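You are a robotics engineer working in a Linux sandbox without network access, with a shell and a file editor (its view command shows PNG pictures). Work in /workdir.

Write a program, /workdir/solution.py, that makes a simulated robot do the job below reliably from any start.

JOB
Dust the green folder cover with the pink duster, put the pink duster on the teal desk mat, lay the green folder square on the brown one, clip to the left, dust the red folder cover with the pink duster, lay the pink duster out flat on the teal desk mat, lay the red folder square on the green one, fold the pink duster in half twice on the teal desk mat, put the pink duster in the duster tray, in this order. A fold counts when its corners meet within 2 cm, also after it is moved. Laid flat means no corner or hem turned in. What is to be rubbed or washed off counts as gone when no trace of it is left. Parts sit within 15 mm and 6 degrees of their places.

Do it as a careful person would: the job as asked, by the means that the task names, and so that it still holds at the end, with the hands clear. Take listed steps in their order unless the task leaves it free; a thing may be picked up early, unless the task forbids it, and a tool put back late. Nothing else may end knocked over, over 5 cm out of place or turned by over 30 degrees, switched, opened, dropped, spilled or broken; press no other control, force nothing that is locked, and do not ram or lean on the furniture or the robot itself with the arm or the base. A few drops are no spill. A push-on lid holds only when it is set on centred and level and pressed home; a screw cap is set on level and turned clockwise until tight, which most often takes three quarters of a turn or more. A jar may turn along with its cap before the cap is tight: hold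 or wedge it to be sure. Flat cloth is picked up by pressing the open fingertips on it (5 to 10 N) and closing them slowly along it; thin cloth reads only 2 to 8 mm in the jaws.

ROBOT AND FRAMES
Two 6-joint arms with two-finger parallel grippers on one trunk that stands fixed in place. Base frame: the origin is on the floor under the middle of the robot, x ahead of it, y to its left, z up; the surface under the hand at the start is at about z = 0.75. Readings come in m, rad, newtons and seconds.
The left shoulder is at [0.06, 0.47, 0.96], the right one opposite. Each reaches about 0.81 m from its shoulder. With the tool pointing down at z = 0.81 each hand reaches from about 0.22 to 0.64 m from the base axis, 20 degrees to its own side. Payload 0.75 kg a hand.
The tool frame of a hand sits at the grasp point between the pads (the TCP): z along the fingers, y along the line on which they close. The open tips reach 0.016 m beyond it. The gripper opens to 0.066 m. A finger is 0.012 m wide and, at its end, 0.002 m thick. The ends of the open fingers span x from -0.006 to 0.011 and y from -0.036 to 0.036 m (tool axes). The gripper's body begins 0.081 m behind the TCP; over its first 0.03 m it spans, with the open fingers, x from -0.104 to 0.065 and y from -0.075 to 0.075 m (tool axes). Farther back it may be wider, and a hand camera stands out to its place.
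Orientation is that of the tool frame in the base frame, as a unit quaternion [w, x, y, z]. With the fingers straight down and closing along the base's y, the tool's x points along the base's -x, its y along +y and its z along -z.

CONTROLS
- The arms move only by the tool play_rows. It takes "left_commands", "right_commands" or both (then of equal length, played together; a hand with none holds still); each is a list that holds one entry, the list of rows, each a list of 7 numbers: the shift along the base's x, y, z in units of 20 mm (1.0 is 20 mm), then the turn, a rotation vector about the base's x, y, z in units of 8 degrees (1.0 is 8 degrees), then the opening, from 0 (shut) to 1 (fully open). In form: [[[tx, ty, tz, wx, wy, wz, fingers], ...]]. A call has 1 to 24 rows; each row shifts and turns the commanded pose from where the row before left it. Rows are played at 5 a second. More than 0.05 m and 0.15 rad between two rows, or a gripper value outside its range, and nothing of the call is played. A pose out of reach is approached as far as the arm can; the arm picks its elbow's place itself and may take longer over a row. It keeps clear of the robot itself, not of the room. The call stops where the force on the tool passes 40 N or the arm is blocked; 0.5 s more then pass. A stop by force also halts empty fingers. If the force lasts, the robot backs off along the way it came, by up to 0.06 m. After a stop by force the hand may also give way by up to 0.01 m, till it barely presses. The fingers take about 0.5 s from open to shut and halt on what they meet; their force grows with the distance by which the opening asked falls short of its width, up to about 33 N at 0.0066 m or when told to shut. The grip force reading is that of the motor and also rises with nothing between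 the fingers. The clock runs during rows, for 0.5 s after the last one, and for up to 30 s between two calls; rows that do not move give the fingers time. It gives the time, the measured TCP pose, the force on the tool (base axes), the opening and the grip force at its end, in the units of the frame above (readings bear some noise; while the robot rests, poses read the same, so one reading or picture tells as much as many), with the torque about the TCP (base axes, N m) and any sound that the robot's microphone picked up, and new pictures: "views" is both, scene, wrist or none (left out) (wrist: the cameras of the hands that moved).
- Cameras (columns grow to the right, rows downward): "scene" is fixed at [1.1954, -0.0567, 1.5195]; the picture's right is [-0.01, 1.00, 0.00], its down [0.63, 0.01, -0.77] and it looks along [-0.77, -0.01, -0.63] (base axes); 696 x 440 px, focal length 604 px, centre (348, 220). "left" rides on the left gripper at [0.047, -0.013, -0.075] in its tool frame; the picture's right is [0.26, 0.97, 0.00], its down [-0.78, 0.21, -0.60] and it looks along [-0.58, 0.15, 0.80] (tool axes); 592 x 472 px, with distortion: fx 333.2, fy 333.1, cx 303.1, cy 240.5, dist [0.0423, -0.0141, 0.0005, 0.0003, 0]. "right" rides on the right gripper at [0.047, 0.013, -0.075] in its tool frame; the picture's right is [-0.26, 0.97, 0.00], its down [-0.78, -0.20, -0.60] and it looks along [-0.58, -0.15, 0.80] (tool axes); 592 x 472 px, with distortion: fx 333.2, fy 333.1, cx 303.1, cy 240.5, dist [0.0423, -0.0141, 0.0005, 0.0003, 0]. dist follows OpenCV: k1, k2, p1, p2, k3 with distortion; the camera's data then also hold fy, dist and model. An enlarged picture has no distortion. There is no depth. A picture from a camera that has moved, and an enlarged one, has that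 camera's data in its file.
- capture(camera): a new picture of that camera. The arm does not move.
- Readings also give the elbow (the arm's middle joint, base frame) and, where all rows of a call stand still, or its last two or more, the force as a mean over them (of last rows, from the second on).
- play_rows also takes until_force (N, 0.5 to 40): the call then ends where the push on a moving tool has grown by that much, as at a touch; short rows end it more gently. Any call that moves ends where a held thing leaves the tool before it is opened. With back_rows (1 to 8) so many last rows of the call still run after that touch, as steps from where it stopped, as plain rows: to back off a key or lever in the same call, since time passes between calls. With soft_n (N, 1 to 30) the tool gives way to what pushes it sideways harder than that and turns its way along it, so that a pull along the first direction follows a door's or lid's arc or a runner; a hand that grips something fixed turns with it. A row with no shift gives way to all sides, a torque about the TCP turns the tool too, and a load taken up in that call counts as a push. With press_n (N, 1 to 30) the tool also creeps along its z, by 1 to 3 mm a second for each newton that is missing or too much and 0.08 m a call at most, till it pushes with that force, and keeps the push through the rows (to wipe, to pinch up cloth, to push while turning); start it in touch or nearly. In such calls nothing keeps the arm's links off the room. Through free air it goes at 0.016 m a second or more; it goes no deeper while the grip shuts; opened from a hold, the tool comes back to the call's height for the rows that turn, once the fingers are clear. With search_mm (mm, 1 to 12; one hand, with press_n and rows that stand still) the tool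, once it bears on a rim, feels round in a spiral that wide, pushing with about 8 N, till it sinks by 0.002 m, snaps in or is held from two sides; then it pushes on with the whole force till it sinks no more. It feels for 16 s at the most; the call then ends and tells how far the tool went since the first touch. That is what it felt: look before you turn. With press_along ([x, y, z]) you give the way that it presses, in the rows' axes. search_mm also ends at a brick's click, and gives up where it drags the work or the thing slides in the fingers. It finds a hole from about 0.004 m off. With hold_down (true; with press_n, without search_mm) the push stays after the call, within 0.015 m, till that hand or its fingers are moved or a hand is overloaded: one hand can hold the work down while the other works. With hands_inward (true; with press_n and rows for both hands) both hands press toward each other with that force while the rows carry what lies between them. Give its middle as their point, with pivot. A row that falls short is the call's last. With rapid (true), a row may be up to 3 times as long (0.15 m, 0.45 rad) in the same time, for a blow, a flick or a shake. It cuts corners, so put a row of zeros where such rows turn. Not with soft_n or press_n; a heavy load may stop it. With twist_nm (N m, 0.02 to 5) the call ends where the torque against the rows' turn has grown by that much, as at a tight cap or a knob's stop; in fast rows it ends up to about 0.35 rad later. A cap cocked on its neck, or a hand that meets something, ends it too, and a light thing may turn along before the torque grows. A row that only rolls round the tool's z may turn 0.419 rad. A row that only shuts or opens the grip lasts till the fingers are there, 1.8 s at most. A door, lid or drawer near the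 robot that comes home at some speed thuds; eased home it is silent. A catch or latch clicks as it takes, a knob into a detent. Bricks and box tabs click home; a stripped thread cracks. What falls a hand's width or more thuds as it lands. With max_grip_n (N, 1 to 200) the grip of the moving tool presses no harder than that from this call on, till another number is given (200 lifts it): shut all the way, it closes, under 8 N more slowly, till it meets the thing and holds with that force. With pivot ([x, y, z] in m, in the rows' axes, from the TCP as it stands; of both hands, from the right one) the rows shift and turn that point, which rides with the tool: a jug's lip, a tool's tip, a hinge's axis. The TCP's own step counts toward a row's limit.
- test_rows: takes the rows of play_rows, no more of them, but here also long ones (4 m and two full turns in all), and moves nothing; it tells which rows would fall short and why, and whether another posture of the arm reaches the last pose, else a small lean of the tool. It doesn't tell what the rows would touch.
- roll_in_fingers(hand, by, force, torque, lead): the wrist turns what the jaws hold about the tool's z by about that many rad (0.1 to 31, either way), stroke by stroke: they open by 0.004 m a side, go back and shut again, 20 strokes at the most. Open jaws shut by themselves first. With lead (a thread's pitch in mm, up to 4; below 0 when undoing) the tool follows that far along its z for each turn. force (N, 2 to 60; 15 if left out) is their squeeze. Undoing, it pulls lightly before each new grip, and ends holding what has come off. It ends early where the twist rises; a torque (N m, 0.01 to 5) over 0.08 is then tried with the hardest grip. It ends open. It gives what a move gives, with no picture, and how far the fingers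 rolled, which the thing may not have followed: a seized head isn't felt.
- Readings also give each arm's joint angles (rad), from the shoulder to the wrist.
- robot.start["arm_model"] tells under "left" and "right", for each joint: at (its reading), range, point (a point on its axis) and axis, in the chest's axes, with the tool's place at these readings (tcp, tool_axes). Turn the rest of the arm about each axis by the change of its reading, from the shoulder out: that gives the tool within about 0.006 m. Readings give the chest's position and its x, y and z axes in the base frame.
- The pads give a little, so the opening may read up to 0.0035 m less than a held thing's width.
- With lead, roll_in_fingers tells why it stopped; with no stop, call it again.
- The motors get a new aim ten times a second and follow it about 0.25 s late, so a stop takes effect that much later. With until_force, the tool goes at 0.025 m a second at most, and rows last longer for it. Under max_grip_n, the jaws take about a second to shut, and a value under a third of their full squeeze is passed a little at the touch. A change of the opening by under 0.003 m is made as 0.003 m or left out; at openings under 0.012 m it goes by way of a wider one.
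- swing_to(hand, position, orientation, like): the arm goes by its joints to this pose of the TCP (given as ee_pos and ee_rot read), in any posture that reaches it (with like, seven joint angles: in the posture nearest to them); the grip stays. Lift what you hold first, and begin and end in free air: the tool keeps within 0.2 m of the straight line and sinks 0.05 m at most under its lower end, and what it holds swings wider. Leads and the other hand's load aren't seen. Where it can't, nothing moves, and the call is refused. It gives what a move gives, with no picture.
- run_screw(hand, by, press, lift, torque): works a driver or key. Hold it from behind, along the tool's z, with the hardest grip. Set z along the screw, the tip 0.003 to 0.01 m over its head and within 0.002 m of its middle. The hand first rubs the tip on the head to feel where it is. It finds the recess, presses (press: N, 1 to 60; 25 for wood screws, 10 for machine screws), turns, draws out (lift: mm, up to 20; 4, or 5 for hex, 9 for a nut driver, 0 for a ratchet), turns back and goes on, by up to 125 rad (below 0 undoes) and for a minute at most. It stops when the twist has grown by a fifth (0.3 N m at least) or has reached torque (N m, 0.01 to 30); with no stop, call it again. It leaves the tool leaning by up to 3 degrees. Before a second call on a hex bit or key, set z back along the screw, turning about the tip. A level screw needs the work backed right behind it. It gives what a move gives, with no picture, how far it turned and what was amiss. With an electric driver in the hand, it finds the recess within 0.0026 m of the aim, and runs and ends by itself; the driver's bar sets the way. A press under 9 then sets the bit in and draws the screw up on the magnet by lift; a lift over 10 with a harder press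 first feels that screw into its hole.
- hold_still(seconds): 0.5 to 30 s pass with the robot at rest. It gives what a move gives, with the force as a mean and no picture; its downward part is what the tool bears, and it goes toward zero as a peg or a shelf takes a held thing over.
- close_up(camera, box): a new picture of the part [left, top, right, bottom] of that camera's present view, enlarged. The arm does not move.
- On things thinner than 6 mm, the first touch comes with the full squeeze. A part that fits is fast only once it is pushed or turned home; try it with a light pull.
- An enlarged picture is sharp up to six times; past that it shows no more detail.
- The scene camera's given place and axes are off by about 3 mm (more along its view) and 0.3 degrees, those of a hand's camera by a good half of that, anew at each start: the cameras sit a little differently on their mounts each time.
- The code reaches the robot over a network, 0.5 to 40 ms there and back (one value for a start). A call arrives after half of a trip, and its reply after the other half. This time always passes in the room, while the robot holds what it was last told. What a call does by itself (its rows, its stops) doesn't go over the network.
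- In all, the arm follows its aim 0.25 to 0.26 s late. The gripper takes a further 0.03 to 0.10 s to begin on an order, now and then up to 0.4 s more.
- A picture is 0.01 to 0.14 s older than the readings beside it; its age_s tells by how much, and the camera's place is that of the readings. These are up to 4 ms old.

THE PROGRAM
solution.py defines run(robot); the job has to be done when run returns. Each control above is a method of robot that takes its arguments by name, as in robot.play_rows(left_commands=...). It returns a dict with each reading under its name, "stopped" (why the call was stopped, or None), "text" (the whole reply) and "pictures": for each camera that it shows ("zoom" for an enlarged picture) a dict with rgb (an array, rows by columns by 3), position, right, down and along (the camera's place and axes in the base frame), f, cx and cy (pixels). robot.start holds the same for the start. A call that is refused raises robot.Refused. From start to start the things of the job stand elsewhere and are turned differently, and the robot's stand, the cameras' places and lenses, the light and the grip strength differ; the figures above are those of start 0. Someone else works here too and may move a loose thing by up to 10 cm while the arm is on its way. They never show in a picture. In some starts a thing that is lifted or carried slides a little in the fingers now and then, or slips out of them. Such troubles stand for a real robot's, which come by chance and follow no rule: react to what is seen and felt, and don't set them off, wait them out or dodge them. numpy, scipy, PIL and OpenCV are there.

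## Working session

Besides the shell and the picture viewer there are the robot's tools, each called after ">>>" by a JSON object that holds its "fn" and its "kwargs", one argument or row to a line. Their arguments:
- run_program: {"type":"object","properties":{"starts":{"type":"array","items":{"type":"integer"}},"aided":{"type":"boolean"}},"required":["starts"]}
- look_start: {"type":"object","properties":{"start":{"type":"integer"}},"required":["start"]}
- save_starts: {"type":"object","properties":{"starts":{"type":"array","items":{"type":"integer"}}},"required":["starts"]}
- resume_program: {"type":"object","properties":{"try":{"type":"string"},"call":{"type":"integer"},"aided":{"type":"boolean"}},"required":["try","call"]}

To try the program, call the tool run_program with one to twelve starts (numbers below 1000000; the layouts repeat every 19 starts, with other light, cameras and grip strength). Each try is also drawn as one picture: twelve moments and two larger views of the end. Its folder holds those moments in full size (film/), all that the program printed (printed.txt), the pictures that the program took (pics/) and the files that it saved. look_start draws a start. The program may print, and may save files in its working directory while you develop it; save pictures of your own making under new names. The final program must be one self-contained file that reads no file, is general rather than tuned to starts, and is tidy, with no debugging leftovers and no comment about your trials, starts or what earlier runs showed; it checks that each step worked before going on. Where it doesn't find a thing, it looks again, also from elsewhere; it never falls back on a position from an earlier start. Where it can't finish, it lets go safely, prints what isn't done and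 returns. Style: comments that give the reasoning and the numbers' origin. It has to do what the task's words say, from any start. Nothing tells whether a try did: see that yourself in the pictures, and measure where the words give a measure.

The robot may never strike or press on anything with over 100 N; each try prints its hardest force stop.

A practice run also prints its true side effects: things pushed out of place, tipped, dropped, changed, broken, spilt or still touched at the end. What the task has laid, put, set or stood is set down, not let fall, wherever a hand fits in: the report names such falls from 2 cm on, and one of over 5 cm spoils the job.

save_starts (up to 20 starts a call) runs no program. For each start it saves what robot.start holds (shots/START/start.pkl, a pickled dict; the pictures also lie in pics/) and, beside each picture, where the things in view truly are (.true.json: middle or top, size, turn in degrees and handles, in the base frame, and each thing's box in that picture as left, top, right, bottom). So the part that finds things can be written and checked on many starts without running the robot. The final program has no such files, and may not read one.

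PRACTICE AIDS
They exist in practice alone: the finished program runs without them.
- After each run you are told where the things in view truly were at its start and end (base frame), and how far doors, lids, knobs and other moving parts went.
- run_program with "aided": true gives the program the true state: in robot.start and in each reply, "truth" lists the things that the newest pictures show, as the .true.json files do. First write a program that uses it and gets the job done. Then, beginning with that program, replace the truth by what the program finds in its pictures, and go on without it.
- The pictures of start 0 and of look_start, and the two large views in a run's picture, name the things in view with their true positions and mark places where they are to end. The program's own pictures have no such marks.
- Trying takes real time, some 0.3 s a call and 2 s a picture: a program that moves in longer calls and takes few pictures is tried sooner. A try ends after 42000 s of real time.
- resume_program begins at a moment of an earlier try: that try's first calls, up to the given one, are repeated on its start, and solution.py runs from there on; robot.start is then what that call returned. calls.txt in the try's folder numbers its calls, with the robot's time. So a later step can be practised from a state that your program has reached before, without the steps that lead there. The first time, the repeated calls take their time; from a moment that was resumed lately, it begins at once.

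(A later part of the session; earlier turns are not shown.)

View /workdir/tmp/m0.png

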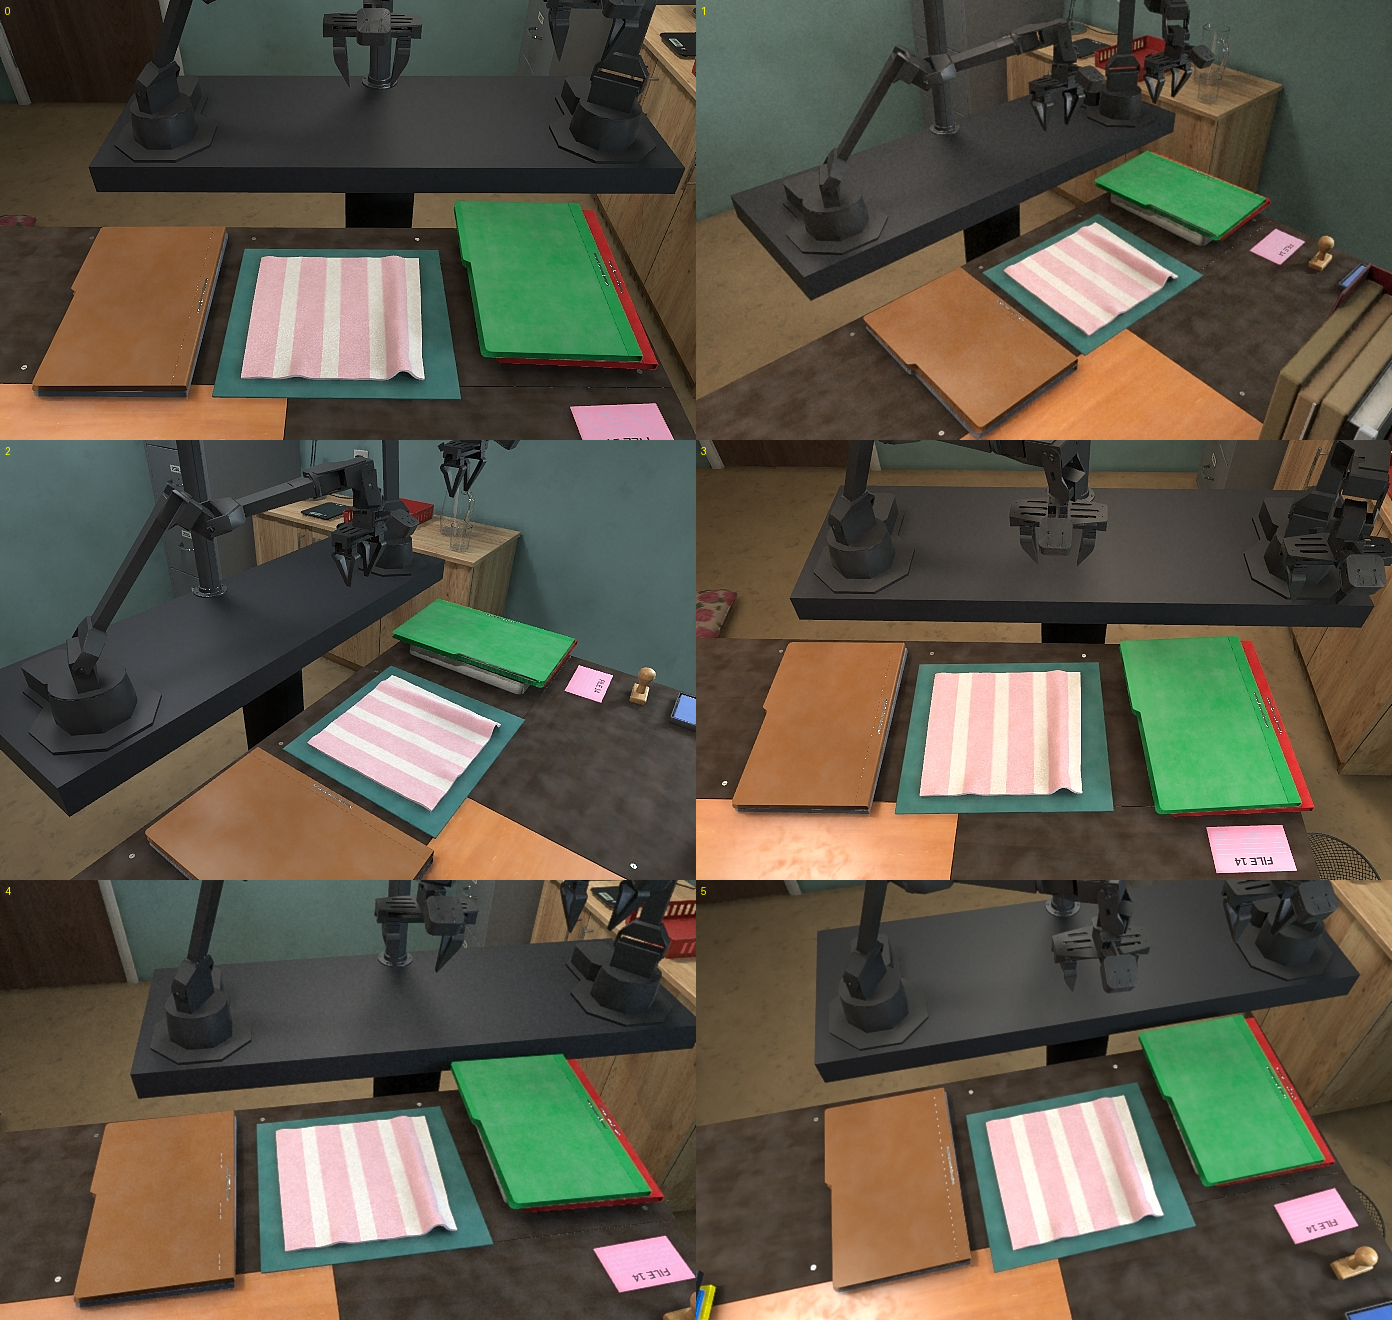

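View /workdir/tmp/m6.png

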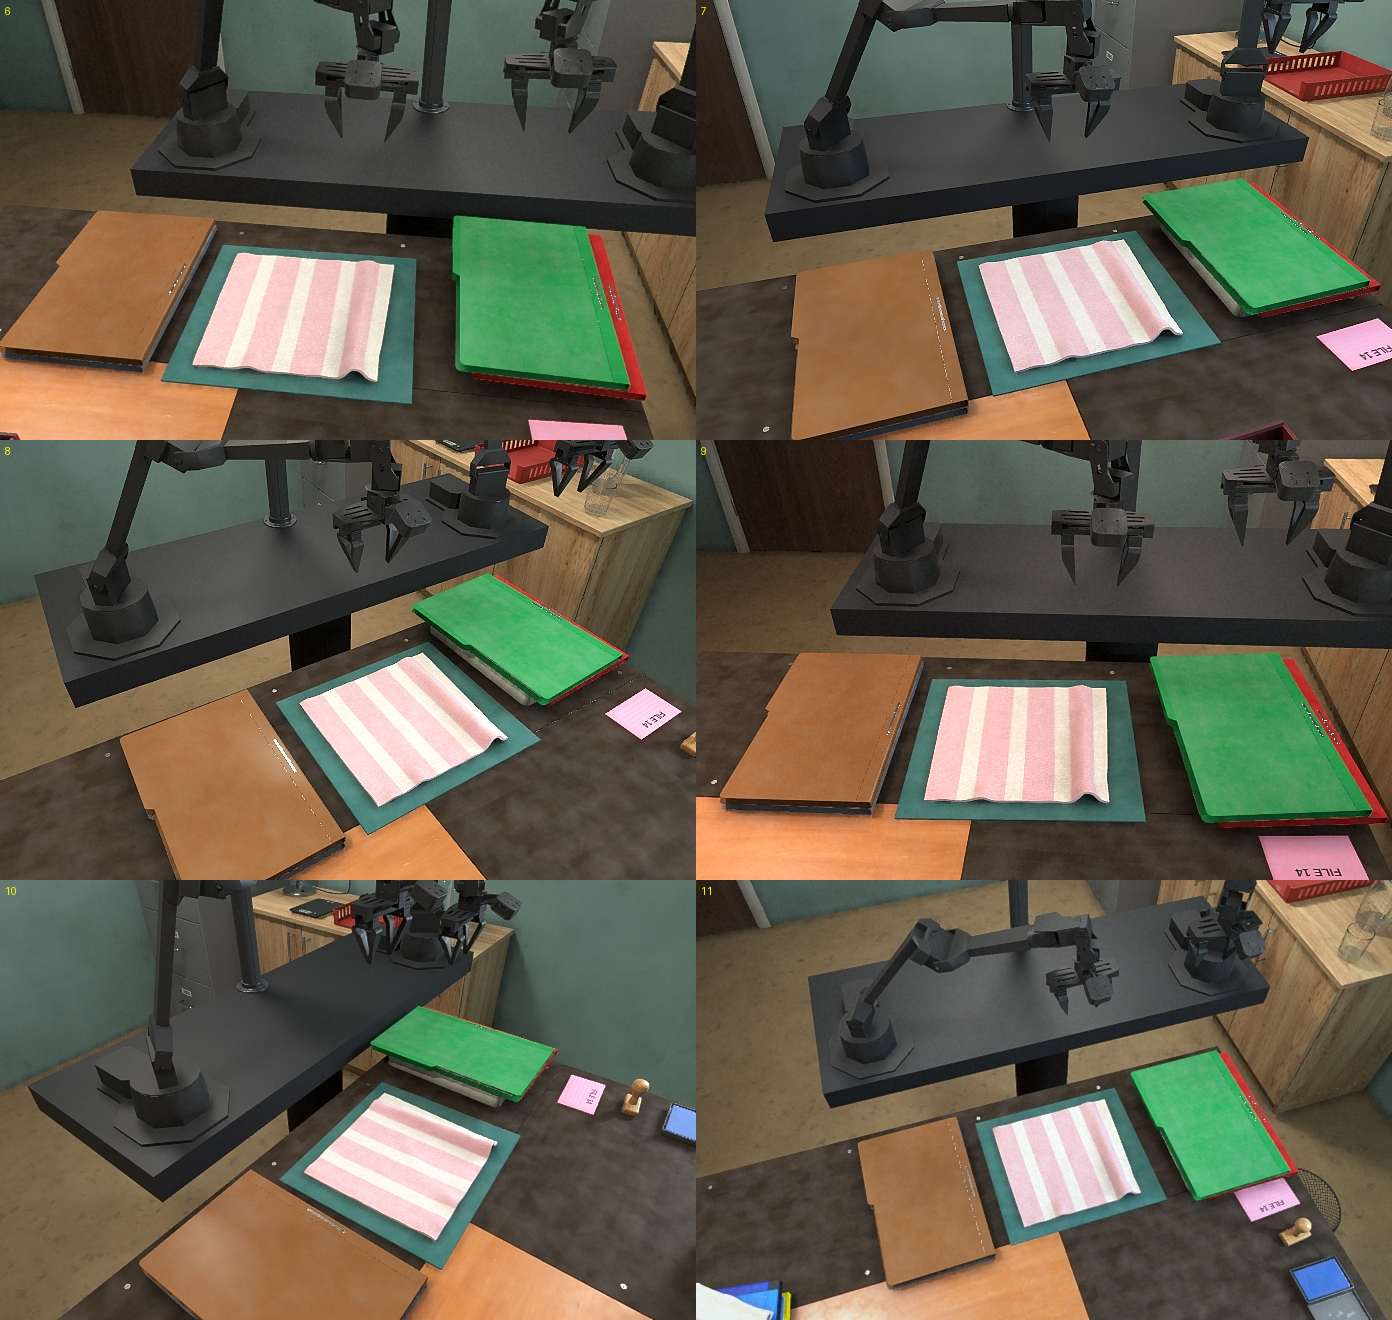

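View /workdir/tmp/m12.png

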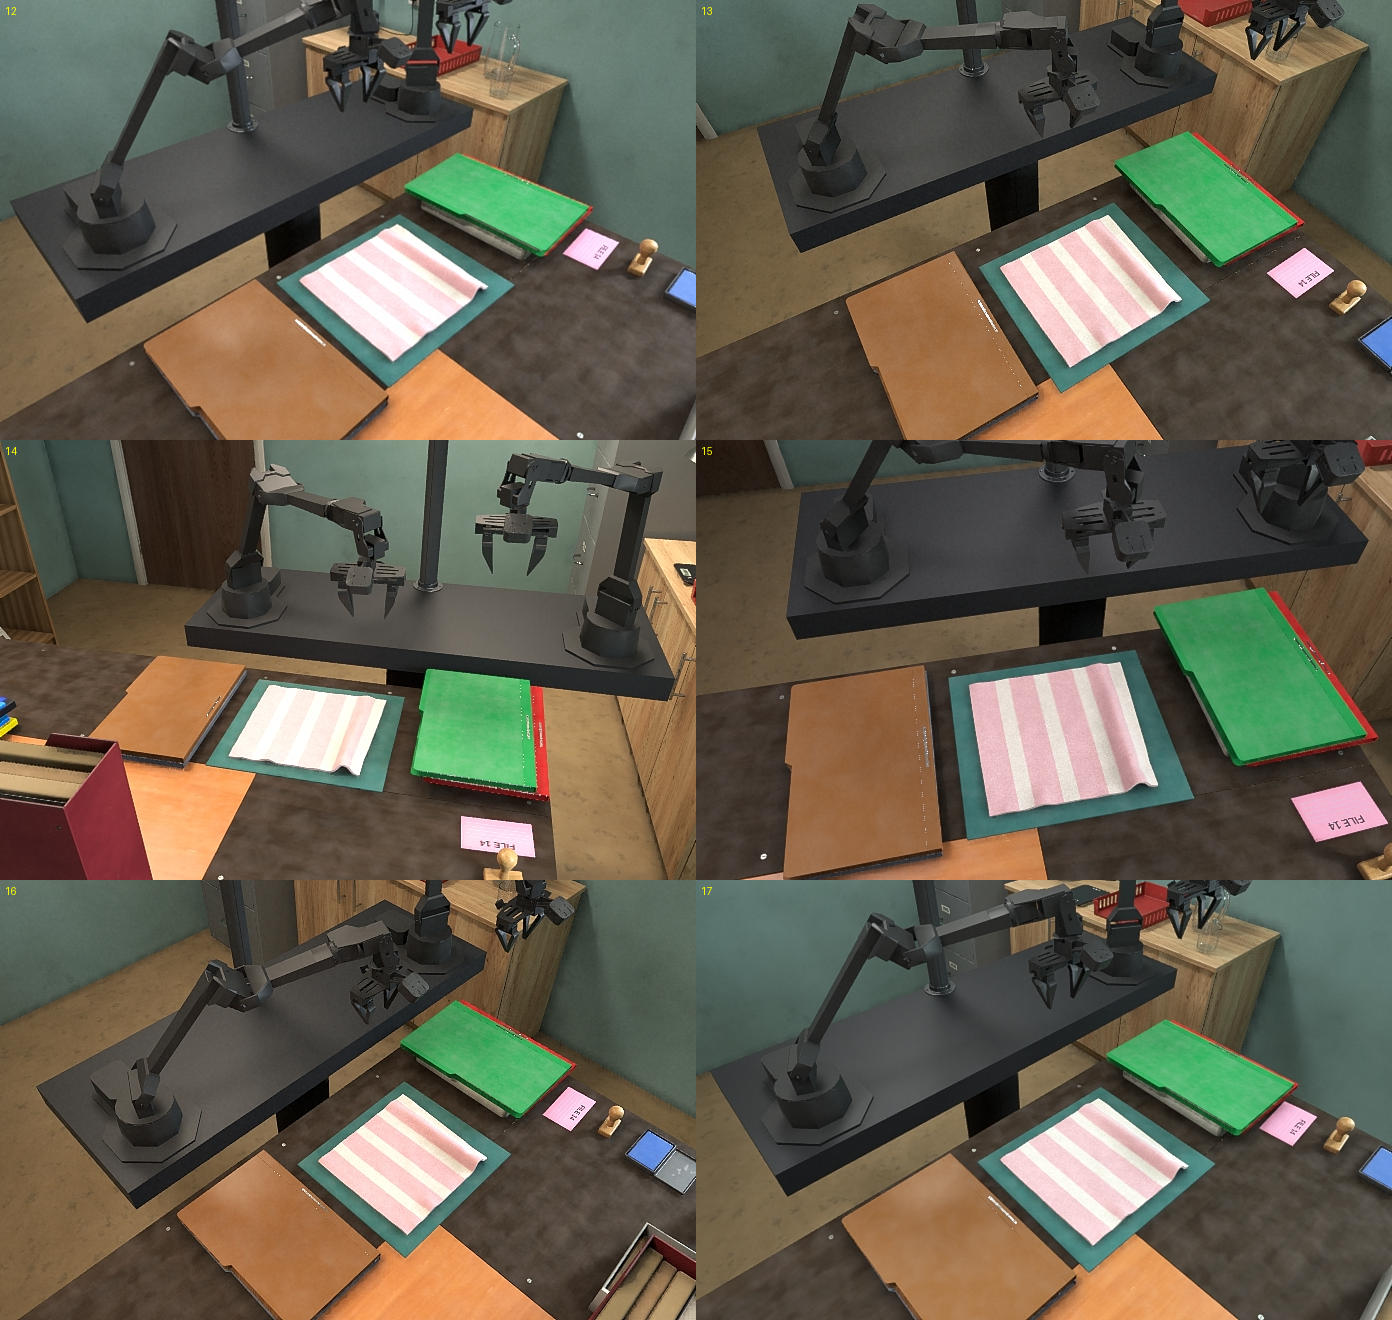

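```bash
cd /workdir; python3 -c "
import json,pickle
for s in range(19):
    d=pickle.load(open(f'shots/{s}/start.pkl','rb'))
    print('==',s, d['pictures']['scene']['position'], d['pictures']['scene']['f'], d['chest position'], d['left_ee_pos'], d['right_ee_pos'])
    seen={}
    for c in ['scene','left','right']:
        for t in json.load(open(f'shots/{s}/pics/000_{c}.true.json'))['things']:
            if 'centre' in t and 'cover' not in t['name']: seen[t['name']]=t
    for n,t in sorted(seen.items()):
        print('  ',n,t['centre'],t.get('size'),t.get('yaw'),t.get('foot_top_z'),t.get('top_z',''), t.get('corners',''))
"
```

```text
== 0 [ 1.1954 -0.0567  1.5195] 604.4 [-0.0001, 0.0002, 0.9603] [0.2983, 0.2942, 1.1322] [0.2853, -0.0423, 1.0818]
   green folder [0.444, 0.249, 0.806] [0.233, 0.365, 0.014] -92.0 [0.799, 0.813]  
   pink duster [0.499, -0.087, 0.759] None None None 0.778 [[0.633, -0.233, 0.757], [0.633, 0.045, 0.757], [0.365, 0.058, 0.758], [0.364, -0.234, 0.757]]
   red folder [0.446, 0.277, 0.792] [0.233, 0.365, 0.014] -93.0 [0.785, 0.799]  
   teal desk mat [0.499, -0.087, 0.752] [0.37, 0.33, 0.004] -90.0 [0.75, 0.754]  
== 1 [ 1.1944 -0.88    1.6103] 604.4 [-0.0002, -0.0001, 0.9599] [0.3582, 0.2898, 1.0372] [0.2869, -0.0191, 1.0382]
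   duster tray [0.444, 0.284, 0.767] [0.225, 0.29, 0.035] -87.0 [0.75, 0.785]  
   green folder [0.444, 0.271, 0.806] [0.233, 0.365, 0.014] -86.0 [0.799, 0.813]  
   pink duster [0.489, -0.089, 0.759] None None None 0.778 [[0.62, -0.237, 0.757], [0.625, 0.042, 0.757], [0.357, 0.059, 0.758], [0.351, -0.233, 0.757]]
   red folder [0.443, 0.299, 0.792] [0.233, 0.365, 0.014] -87.0 [0.785, 0.799]  
   teal desk mat [0.489, -0.088, 0.752] [0.37, 0.33, 0.004] -91.0 [0.75, 0.754]  
== 2 [ 0.8511 -0.7646  1.4052] 502.7 [-0.0001, -0.0001, 0.96] [0.3297, 0.3303, 1.1267] [0.2868, 0.0021, 1.011]
   duster tray [0.463, 0.284, 0.767] [0.225, 0.29, 0.035] -90.0 [0.75, 0.785]  
   green folder [0.463, 0.272, 0.806] [0.233, 0.365, 0.014] -89.0 [0.799, 0.813]  
   pink duster [0.48, -0.085, 0.759] None None None 0.778 [[0.614, -0.231, 0.757], [0.614, 0.047, 0.757], [0.346, 0.06, 0.758], [0.345, -0.232, 0.757]]
   red folder [0.463, 0.3, 0.792] [0.233, 0.365, 0.014] -90.0 [0.785, 0.799]  
   stationery drawer [0.414, 0.0, 0.637] None None None  
   teal desk mat [0.48, -0.085, 0.752] [0.37, 0.33, 0.004] -90.0 [0.75, 0.754]  
== 3 [ 1.0354 -0.0583  1.6514] 574.8 [0.0, 0.0001, 0.9599] [0.3683, 0.3597, 1.0368] [0.2839, -0.0477, 1.0366]
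   green folder [0.436, 0.216, 0.806] [0.233, 0.365, 0.014] -85.0 [0.799, 0.813]  
   index card [0.66, 0.27, 0.751] [0.127, 0.076, 0.002] -87.0 [0.75, 0.752]  
   pink duster [0.441, -0.138, 0.759] None None None 0.778 [[0.581, -0.279, 0.757], [0.57, -0.001, 0.757], [0.302, 0.002, 0.758], [0.312, -0.29, 0.757]]
   red folder [0.434, 0.244, 0.792] [0.233, 0.365, 0.014] -86.0 [0.785, 0.799]  
   teal desk mat [0.441, -0.138, 0.752] [0.37, 0.33, 0.004] -88.0 [0.75, 0.754]  
== 4 [ 1.076  -0.2993  1.5268] 564.6 [0.0002, 0.0001, 0.96] [0.2862, 0.2094, 1.1381] [0.2791, -0.0752, 1.0892]
   duster tray [0.387, 0.164, 0.767] [0.225, 0.29, 0.035] -93.0 [0.75, 0.785]  
   green folder [0.386, 0.151, 0.806] [0.233, 0.365, 0.014] -92.0 [0.799, 0.813]  
   pink duster [0.43, -0.185, 0.759] None None None 0.778 [[0.564, -0.331, 0.757], [0.564, -0.053, 0.757], [0.296, -0.04, 0.758], [0.295, -0.332, 0.757]]
   red folder [0.387, 0.179, 0.792] [0.233, 0.365, 0.014] -93.0 [0.785, 0.799]  
   teal desk mat [0.43, -0.185, 0.752] [0.37, 0.33, 0.004] -90.0 [0.75, 0.754]  
== 5 [ 0.9235 -0.3034  1.6923] 541.0 [0.0001, -0.0001, 0.9601] [0.3018, 0.1858, 1.1233] [0.2823, -0.0591, 1.0433]
   duster tray [0.4, 0.2, 0.767] [0.225, 0.29, 0.035] -91.0 [0.75, 0.785]  
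   green folder [0.399, 0.188, 0.806] [0.233, 0.365, 0.014] -90.0 [0.799, 0.813]  
   pink duster [0.47, -0.14, 0.759] None None None 0.778 [[0.606, -0.283, 0.757], [0.602, -0.005, 0.757], [0.334, 0.003, 0.758], [0.337, -0.288, 0.757]]
   red folder [0.4, 0.216, 0.792] [0.233, 0.365, 0.014] -91.0 [0.785, 0.799]  
   stationery drawer [0.364, -0.05, 0.637] None None None  
   teal desk mat [0.47, -0.14, 0.752] [0.37, 0.33, 0.004] -89.0 [0.75, 0.754]  
== 6 [ 1.1736 -0.0318  1.4614] 604.4 [-0.0002, 0.0001, 0.96] [0.3098, 0.1714, 1.0537] [0.3337, -0.1129, 1.0355]
   duster tray [0.412, 0.183, 0.767] [0.225, 0.29, 0.035] -92.0 [0.75, 0.785]  
   green folder [0.411, 0.171, 0.806] [0.233, 0.365, 0.014] -91.0 [0.799, 0.813]  
   pink duster [0.458, -0.195, 0.759] None None None 0.778 [[0.595, -0.338, 0.757], [0.59, -0.06, 0.757], [0.322, -0.052, 0.758], [0.326, -0.343, 0.757]]
   red folder [0.413, 0.199, 0.792] [0.233, 0.365, 0.014] -92.0 [0.785, 0.799]  
   teal desk mat [0.458, -0.195, 0.752] [0.37, 0.33, 0.004] -89.0 [0.75, 0.754]  
== 7 [ 1.1877 -0.3543  1.4109] 568.9 [0.0002, 0.0, 0.96] [0.343, 0.355, 1.119] [0.3471, -0.0585, 1.0115]
   brown folder [0.48, -0.425, 0.771] [0.233, 0.365, 0.014] -89.0 [0.764, 0.778]  
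   duster tray [0.458, 0.264, 0.767] [0.225, 0.29, 0.035] -90.0 [0.75, 0.785]  
   green folder [0.458, 0.252, 0.806] [0.233, 0.365, 0.014] -89.0 [0.799, 0.813]  
   grey folder [0.48, -0.425, 0.757] [0.233, 0.365, 0.014] -90.0 [0.75, 0.764]  
   pink duster [0.48, -0.085, 0.759] None None None 0.778 [[0.614, -0.231, 0.757], [0.614, 0.047, 0.757], [0.346, 0.06, 0.758], [0.345, -0.232, 0.757]]
   red folder [0.458, 0.28, 0.792] [0.233, 0.365, 0.014] -90.0 [0.785, 0.799]  
   teal desk mat [0.48, -0.085, 0.752] [0.37, 0.33, 0.004] -90.0 [0.75, 0.754]  
== 8 [ 1.0334 -0.527   1.4924] 537.0 [-0.0001, -0.0, 0.9599] [0.3696, 0.3901, 1.0544] [0.3457, -0.066, 1.012]
   brown folder [0.48, -0.425, 0.771] [0.233, 0.365, 0.014] -89.0 [0.764, 0.778]  
   duster tray [0.438, 0.239, 0.767] [0.225, 0.29, 0.035] -87.0 [0.75, 0.785]  
   green folder [0.439, 0.227, 0.806] [0.233, 0.365, 0.014] -86.0 [0.799, 0.813]  
   grey folder [0.48, -0.425, 0.757] [0.233, 0.365, 0.014] -90.0 [0.75, 0.764]  
   pink duster [0.497, -0.086, 0.759] None None None 0.778 [[0.633, -0.23, 0.757], [0.63, 0.048, 0.757], [0.362, 0.058, 0.758], [0.363, -0.234, 0.757]]
   red folder [0.438, 0.255, 0.792] [0.233, 0.365, 0.014] -87.0 [0.785, 0.799]  
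   teal desk mat [0.497, -0.086, 0.752] [0.37, 0.33, 0.004] -90.0 [0.75, 0.754]  
== 9 [ 1.1827 -0.1174  1.4719] 604.4 [0.0001, -0.0001, 0.9602] [0.3087, 0.1732, 1.0704] [0.3409, -0.0871, 1.0122]
   green folder [0.451, 0.164, 0.806] [0.233, 0.365, 0.014] -85.0 [0.799, 0.813]  
   pink duster [0.449, -0.194, 0.759] None None None 0.778 [[0.588, -0.335, 0.757], [0.578, -0.057, 0.757], [0.31, -0.054, 0.758], [0.319, -0.345, 0.757]]
   red folder [0.448, 0.192, 0.792] [0.233, 0.365, 0.014] -86.0 [0.785, 0.799]  
   teal desk mat [0.449, -0.194, 0.752] [0.37, 0.33, 0.004] -88.0 [0.75, 0.754]  
== 10 [ 0.7529 -0.8473  1.425 ] 485.3 [0.0, 0.0003, 0.9601] [0.3245, 0.1402, 1.0134] [0.2723, -0.0976, 1.0796]
   duster tray [0.385, 0.114, 0.767] [0.225, 0.29, 0.035] -90.0 [0.75, 0.785]  
   green folder [0.385, 0.102, 0.806] [0.233, 0.365, 0.014] -89.0 [0.799, 0.813]  
   index card [0.66, 0.17, 0.751] [0.127, 0.076, 0.002] -87.0 [0.75, 0.752]  
   pink duster [0.444, -0.244, 0.759] None None None 0.778 [[0.585, -0.383, 0.757], [0.572, -0.105, 0.757], [0.304, -0.105, 0.758], [0.316, -0.396, 0.757]]
   red folder [0.385, 0.13, 0.792] [0.233, 0.365, 0.014] -90.0 [0.785, 0.799]  
   teal desk mat [0.444, -0.243, 0.752] [0.37, 0.33, 0.004] -88.0 [0.75, 0.754]  
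== 11 [ 1.1359 -0.3469  2.0125] 604.4 [0.0001, -0.0001, 0.9601] [0.2991, 0.293, 1.123] [0.2873, -0.0088, 1.0493]
   duster tray [0.504, 0.269, 0.767] [0.225, 0.29, 0.035] -91.0 [0.75, 0.785]  
   green folder [0.504, 0.257, 0.806] [0.233, 0.365, 0.014] -90.0 [0.799, 0.813]  
   pink duster [0.48, -0.085, 0.759] None None None 0.778 [[0.614, -0.23, 0.757], [0.614, 0.048, 0.757], [0.346, 0.06, 0.758], [0.345, -0.232, 0.757]]
   red folder [0.504, 0.285, 0.792] [0.233, 0.365, 0.014] -91.0 [0.785, 0.799]  
   stationery drawer [0.414, 0.0, 0.637] None None None  
   teal desk mat [0.48, -0.085, 0.752] [0.37, 0.33, 0.004] -90.0 [0.75, 0.754]  
== 12 [ 0.9441 -0.6634  1.4608] 483.5 [0.0002, -0.0002, 0.96] [0.3115, 0.28, 1.133] [0.2871, -0.0246, 1.0736]
   duster tray [0.481, 0.27, 0.767] [0.225, 0.29, 0.035] -89.0 [0.75, 0.785]  
   green folder [0.481, 0.257, 0.806] [0.233, 0.365, 0.014] -88.0 [0.799, 0.813]  
   pink duster [0.484, -0.095, 0.759] None None None 0.778 [[0.622, 0.033, 0.757], [0.355, 0.055, 0.758], [0.344, -0.237, 0.757], [0.613, -0.245, 0.757]]
   red folder [0.481, 0.285, 0.792] [0.233, 0.365, 0.014] -89.0 [0.785, 0.799]  
   teal desk mat [0.484, -0.095, 0.752] [0.37, 0.33, 0.004] -92.0 [0.75, 0.754]  
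== 13 [ 1.0129 -0.4711  1.6211] 487.9 [-0.0, 0.0001, 0.9599] [0.4218, 0.4258, 1.0825] [0.3477, -0.0567, 1.0115]
   duster tray [0.499, 0.268, 0.767] [0.225, 0.29, 0.035] -91.0 [0.75, 0.785]  
   green folder [0.499, 0.256, 0.806] [0.233, 0.365, 0.014] -90.0 [0.799, 0.813]  
   pink duster [0.555, -0.09, 0.759] None None None 0.778 [[0.694, -0.231, 0.757], [0.685, 0.047, 0.757], [0.417, 0.052, 0.758], [0.425, -0.24, 0.757]]
   red folder [0.499, 0.284, 0.792] [0.233, 0.365, 0.014] -91.0 [0.785, 0.799]  
   stationery drawer [0.464, 0.0, 0.637] None None None  
   teal desk mat [0.556, -0.089, 0.752] [0.37, 0.33, 0.004] -88.0 [0.75, 0.754]  
== 14 [1.4591 0.1218 1.5869] 604.4 [0.0001, 0.0, 0.9601] [0.2981, 0.1911, 1.1195] [0.3433, -0.078, 1.0123]
   duster tray [0.402, 0.18, 0.767] [0.225, 0.29, 0.035] -91.0 [0.75, 0.785]  
   green folder [0.402, 0.167, 0.806] [0.233, 0.365, 0.014] -90.0 [0.799, 0.813]  
   pink duster [0.43, -0.185, 0.759] None None None 0.778 [[0.564, -0.33, 0.757], [0.564, -0.052, 0.757], [0.296, -0.04, 0.758], [0.295, -0.332, 0.757]]
   red folder [0.402, 0.195, 0.792] [0.233, 0.365, 0.014] -91.0 [0.785, 0.799]  
   teal desk mat [0.43, -0.185, 0.752] [0.37, 0.33, 0.004] -90.0 [0.75, 0.754]  
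== 15 [ 1.0541 -0.2806  1.6323] 595.9 [0.0001, -0.0001, 0.96] [0.3449, 0.2369, 1.0935] [0.3498, -0.0371, 1.0112]
   duster tray [0.439, 0.238, 0.767] [0.225, 0.29, 0.035] -89.0 [0.75, 0.785]  
   green folder [0.439, 0.226, 0.806] [0.233, 0.365, 0.014] -88.0 [0.799, 0.813]  
   pink duster [0.48, -0.135, 0.759] None None None 0.778 [[0.614, -0.281, 0.757], [0.614, -0.003, 0.757], [0.346, 0.01, 0.758], [0.345, -0.282, 0.757]]
   red folder [0.438, 0.254, 0.792] [0.233, 0.365, 0.014] -89.0 [0.785, 0.799]  
   teal desk mat [0.48, -0.135, 0.752] [0.37, 0.33, 0.004] -90.0 [0.75, 0.754]  
== 16 [ 0.9839 -0.7598  1.8883] 604.4 [0.0, 0.0001, 0.9599] [0.3776, 0.3842, 1.0706] [0.2868, 0.011, 1.0107]
   duster tray [0.424, 0.285, 0.767] [0.225, 0.29, 0.035] -90.0 [0.75, 0.785]  
   green folder [0.424, 0.273, 0.806] [0.233, 0.365, 0.014] -89.0 [0.799, 0.813]  
   index card [0.66, 0.32, 0.751] [0.127, 0.076, 0.002] -87.0 [0.75, 0.752]  
   pink duster [0.479, -0.088, 0.759] None None None 0.778 [[0.615, -0.231, 0.757], [0.612, 0.047, 0.757], [0.344, 0.056, 0.758], [0.346, -0.236, 0.757]]
   red folder [0.424, 0.301, 0.792] [0.233, 0.365, 0.014] -90.0 [0.785, 0.799]  
   teal desk mat [0.479, -0.087, 0.752] [0.37, 0.33, 0.004] -89.0 [0.75, 0.754]  
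== 17 [ 0.9337 -0.619   1.5263] 490.2 [-0.0001, -0.0, 0.9601] [0.3615, 0.3254, 1.0977] [0.287, 0.0042, 1.0114]
   duster tray [0.491, 0.274, 0.767] [0.225, 0.29, 0.035] -91.0 [0.75, 0.785]  
   green folder [0.491, 0.262, 0.806] [0.233, 0.365, 0.014] -90.0 [0.799, 0.813]  
   pink duster [0.502, -0.092, 0.759] None None None 0.778 [[0.634, -0.239, 0.757], [0.638, 0.039, 0.757], [0.37, 0.055, 0.758], [0.365, -0.237, 0.757]]
   red folder [0.492, 0.29, 0.792] [0.233, 0.365, 0.014] -91.0 [0.785, 0.799]  
   stationery drawer [0.414, 0.0, 0.637] None None None  
   teal desk mat [0.502, -0.092, 0.752] [0.37, 0.33, 0.004] -91.0 [0.75, 0.754]  
== 18 [1.4489 0.5272 1.572 ] 604.4 [0.0002, 0.0, 0.96] [0.3208, 0.3093, 1.0505] [0.2871, 0.0106, 1.0114]
   green folder [0.459, 0.271, 0.806] [0.233, 0.365, 0.014] -87.0 [0.799, 0.813]  
   pink duster [0.511, -0.088, 0.759] None None None 0.778 [[0.648, -0.231, 0.757], [0.642, 0.047, 0.757], [0.374, 0.055, 0.758], [0.379, -0.237, 0.757]]
   red folder [0.458, 0.299, 0.792] [0.233, 0.365, 0.014] -88.0 [0.785, 0.799]  
   stationery drawer [0.414, 0.0, 0.637] None None None  
   teal desk mat [0.511, -0.087, 0.752] [0.37, 0.33, 0.004] -89.0 [0.75, 0.754]  
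```

```bash
cd /workdir; cat > solution.py <<'EOF'
import numpy as np, pickle
from PIL import Image
def run(robot):
    print([m for m in dir(robot) if not m.startswith('_')])
    print(robot.start.get('truth'))
    for i,b in enumerate([[440,190,680,380],[540,300,680,390],[440,300,580,390],[230,240,440,400],[20,220,240,410],[540,230,660,310]]):
        r=robot.close_up(camera='scene',box=b)
        print(r.keys(), r['text'][:300])
        p=r['pictures']['zoom']; print({k:(v if k!='rgb' else v.shape) for k,v in p.items()})
    r=robot.close_up(camera='left',box=[130,0,430,300])
    r=robot.capture(camera='scene')
    print(r.keys()); print(r['text'])
EOF
```

```text
(no output)
```

>>> {"fn": "run_program", "kwargs": {
  "starts": [0],
  "aided": true
}}

```text
start 0: the program ran to its end; ended at 0 s after 8 calls; force stops 0; side effects: none; picture: runs/002_start0/film.png
truly, at the start (base frame, m): pink duster middle [0.499, -0.087, 0.759], its own corners [[0.365, 0.058, 0.758], [0.364, -0.234, 0.757], [0.633, -0.233, 0.757], [0.633, 0.045, 0.757]], 99% lying open; green folder cover middle [0.439, 0.236, 0.812], turned to -0.0 degrees (shut 0.0, open 182.0); teal desk mat top [0.499, -0.087, 0.754], turned -90.0 degrees; green folder middle [0.444, 0.249, 0.806], turned -92.0 degrees; red folder cover middle [0.44, 0.264, 0.798], turned to -0.0 degrees (shut 0.0, open 182.0); red folder middle [0.446, 0.277, 0.792], turned -93.0 degrees; teal desk mat middle [0.499, -0.087, 0.752], turned -90.0 degrees
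truly, at the end (base frame, m): pink duster middle [0.499, -0.087, 0.759], its own corners [[0.365, 0.058, 0.758], [0.364, -0.234, 0.757], [0.633, -0.233, 0.757], [0.633, 0.045, 0.757]], 99% lying open; green folder cover middle [0.439, 0.236, 0.812], turned to -0.0 degrees (shut 0.0, open 182.0); teal desk mat top [0.499, -0.087, 0.754], turned -90.0 degrees; green folder middle [0.444, 0.249, 0.806], turned -92.0 degrees; red folder cover middle [0.44, 0.264, 0.798], turned to -0.0 degrees (shut 0.0, open 182.0); red folder middle [0.446, 0.277, 0.792], turned -93.0 degrees; teal desk mat middle [0.499, -0.087, 0.752], turned -90.0 degrees
truly, parts that move: green folder cover turns from 0 (shut) to 182 (open) degrees: -0 at the start, -0 to -0 on the way, -0 at the end; red folder cover turns from 0 (shut) to 182 (open) degrees: -0 at the start, -0 to -0 on the way, -0 at the end
topped', 'text', '2.32 times; it has an f, cx and cy of its own', 'truth', 'pictures']) 2.32 times; it has an f, cx and cy of its own
{'position': array([ 1.1954, -0.0567,  1.5195]), 'right': array([-0.0147,  0.9999,  0.    ]), 'down': array([ 0.6329,  0.0093, -0.7742]), 'along': array([-0.7741, -0.0114, -0.6329]), 'f': 1399.8, 'cx': -109.9, 'cy': 69.5, 'age_s': 0.101, 'rgb': (440, 696, 3)}
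dict_keys(['stopped', 'text', '4.89 times; it has an f, cx and cy of its own', 'truth', 'pictures']) 4.89 times; it has an f, cx and cy of its own
{'position': array([ 1.1954, -0.0567,  1.5195]), 'right': array([-0.0147,  0.9999,  0.    ]), 'down': array([ 0.6329,  0.0093, -0.7742]), 'along': array([-0.7741, -0.0114, -0.6329]), 'f': 2955.1, 'cx': -932.9, 'cy': -391.1, 'age_s': 0.121, 'rgb': (440, 696, 3)}
dict_keys(['stopped', 'text', '4.89 times; it has an f, cx and cy of its own', 'truth', 'pictures']) 4.89 times; it has an f, cx and cy of its own
{'position': array([ 1.1954, -0.0567,  1.5195]), 'right': array([-0.0147,  0.9999,  0.    ]), 'down': array([ 0.6329,  0.0093, -0.7742]), 'along': array([-0.7741, -0.0114, -0.6329]), 'f': 2955.1, 'cx': -444.0, 'cy': -391.1, 'age_s': 0.108, 'rgb': (440, 696, 3)}
dict_keys(['stopped', 'text', '2.75 times; it has an f, cx and cy of its own', 'truth', 'pictures']) 2.75 times; it has an f, cx and cy of its own
{'position': array([ 1.1954, -0.0567,  1.5195]), 'right': array([-0.0147,  0.9999,  0.    ]), 'down': array([ 0.6329,  0.0093, -0.7742]), 'along': array([-0.7741, -0.0114, -0.6329]), 'f': 1662.2, 'cx': 383.8, 'cy': -55.0, 'age_s': 0.105, 'rgb': (440, 696, 3)}
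dict_keys(['stopped', 'text', '2.32 times; it has an f, cx and cy of its own', 'truth', 'pictures']) 2.32 times; it has an f, cx and cy of its own
{'position': array([ 1.1954, -0.0567,  1.5195]), 'right': array([-0.0147,  0.9999,  0.    ]), 'down': array([ 0.6329,  0.0093, -0.7742]), 'along': array([-0.7741, -0.0114, -0.6329]), 'f': 1399.8, 'cx': 805.9, 'cy': 0.0, 'age_s': 0.125, 'rgb': (440, 696, 3)}
dict_keys(['stopped', 'text', '5.50 times; it has an f, cx and cy of its own', 'truth', 'pictures']) 5.50 times; it has an f, cx and cy of its own
{'position': array([ 1.1954, -0.0567,  1.5195]), 'right': array([-0.0147,  0.9999,  0.    ]), 'down': array([ 0.6329,  0.0093, -0.7742]), 'along': array([-0.7741, -0.0114, -0.6329]), 'f': 3324.4, 'cx': -1038.0, 'cy': -55.0, 'age_s': 0.122, 'rgb': (440, 696, 3)}
dict_keys(['stopped', 'text', 'taken', 'truth', 'pictures'])
taken
```

```bash
cd /workdir; ls runs/002_start0 runs/002_start0/*; head -c 1500 runs/002_start0/printed.txt; cat runs/002_start0/calls.txt; python3 -c "
from PIL import Image
import glob
f=sorted(glob.glob('runs/002_start0/pics/*zoom*.png'))
print(f)
W=Image.new('RGB',(696*2,440*3))
for i,x in enumerate(f[:6]): W.paste(Image.open(x),((i%2)*696,(i//2)*440))
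W.save('tmp/a.png')
"
```

```text
runs/002_start0/calls.txt
runs/002_start0/film.png
runs/002_start0/printed.txt
runs/002_start0/solution.py

runs/002_start0:
calls.txt
film
film.png
pics
printed.txt
solution.py

runs/002_start0/film:
00_0s.png
01_0s.png
02_0s.png
03_0s.png
04_0s.png
05_0s.png
06_0s.png
07_0s.png
08_0s.png
09_0s.png
10_0s.png
11_0s.png

runs/002_start0/pics:
000_left.json
000_left.png
000_right.json
000_right.png
000_scene.json
000_scene.png
001_zoom.json
001_zoom.png
002_zoom.json
002_zoom.png
003_zoom.json
003_zoom.png
004_zoom.json
004_zoom.png
005_zoom.json
005_zoom.png
006_zoom.json
006_zoom.png
007_zoom.json
007_zoom.png
008_scene.json
008_scene.png
['Refused', 'start']
[{'name': 'pink duster', 'centre': [0.499, -0.087, 0.759], 'corners': [[0.633, -0.233, 0.757], [0.633, 0.045, 0.757], [0.365, 0.058, 0.758], [0.364, -0.234, 0.757]], 'top_z': 0.778, 'own_corners': [[0.365, 0.058, 0.758], [0.364, -0.234, 0.757], [0.633, -0.233, 0.757], [0.633, 0.045, 0.757]], 'lies_open': 0.99}, {'name': 'green folder cover', 'centre': [0.439, 0.236, 0.812], 'handles': [[0.35, 0.131, 0.812]], 'moves': 'turns', 'axis': [-1.0, 0.03, 0.0], 'pivot': [0.447, 0.343, 0.813], 'now': -0.0, 'shut_open': [0.0, 182.0]}, {'name': 'teal desk mat', 'top': [0.499, -0.087, 0.754], 'size': [0.37, 0.33], 'yaw': -90.0}, {'name': 'green folder', 'centre': [0.444, 0.249, 0.806], 'size': [0.233, 0.365, 0.014], 'yaw': -92.0, 'tilt': 0, 'foot_top_z': [0.799, 0.813]}, {'name': 'red folder cover', 'centre': [0.44, 0.264, 0.798], 'handles': [[0.349, 0.161, 0.798]], 'moves': 'turns', 'axis': [-1.0, 0.05, 0.0], 'pivot': [0.45, 0.371, 0.799], 'now': -0.0, 'shut_open': [0.0, 182.0]}, {'name': 'red folder', 'centre': [0.446, 0.277, 0.792], 'size': [0.233, 0.365, 0.014], 'yaw': -93.0, 'tilt': 0, 'foot_top_z':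 [0.785, 0.799]}, {'name': 'teal desk mat', 'centre': [0.499, -0.087, 0.752], 'size': [0.37, 0.33, 0.004], 'yaw': -90.0, 'tilt': 0, 'foot_top_z': [0.75, 0.754]}]
dict_keys(['stopped', 'text', '2.32 times; it has an f, cx and cy of its own', 'truth', 'pictures']) 2.32 times; it has an f, cx and cy of its own
{'position': array([ 1.1954, -0.0567,  1.5195]), 'right': arra1 0.1 s close_up
2 0.1 s close_up
3 0.1 s close_up
4 0.1 s close_up
5 0.2 s close_up
6 0.2 s close_up
7 0.2 s close_up
8 0.2 s capture
['runs/002_start0/pics/001_zoom.png', 'runs/002_start0/pics/002_zoom.png', 'runs/002_start0/pics/003_zoom.png', 'runs/002_start0/pics/004_zoom.png', 'runs/002_start0/pics/005_zoom.png', 'runs/002_start0/pics/006_zoom.png', 'runs/002_start0/pics/007_zoom.png']
```

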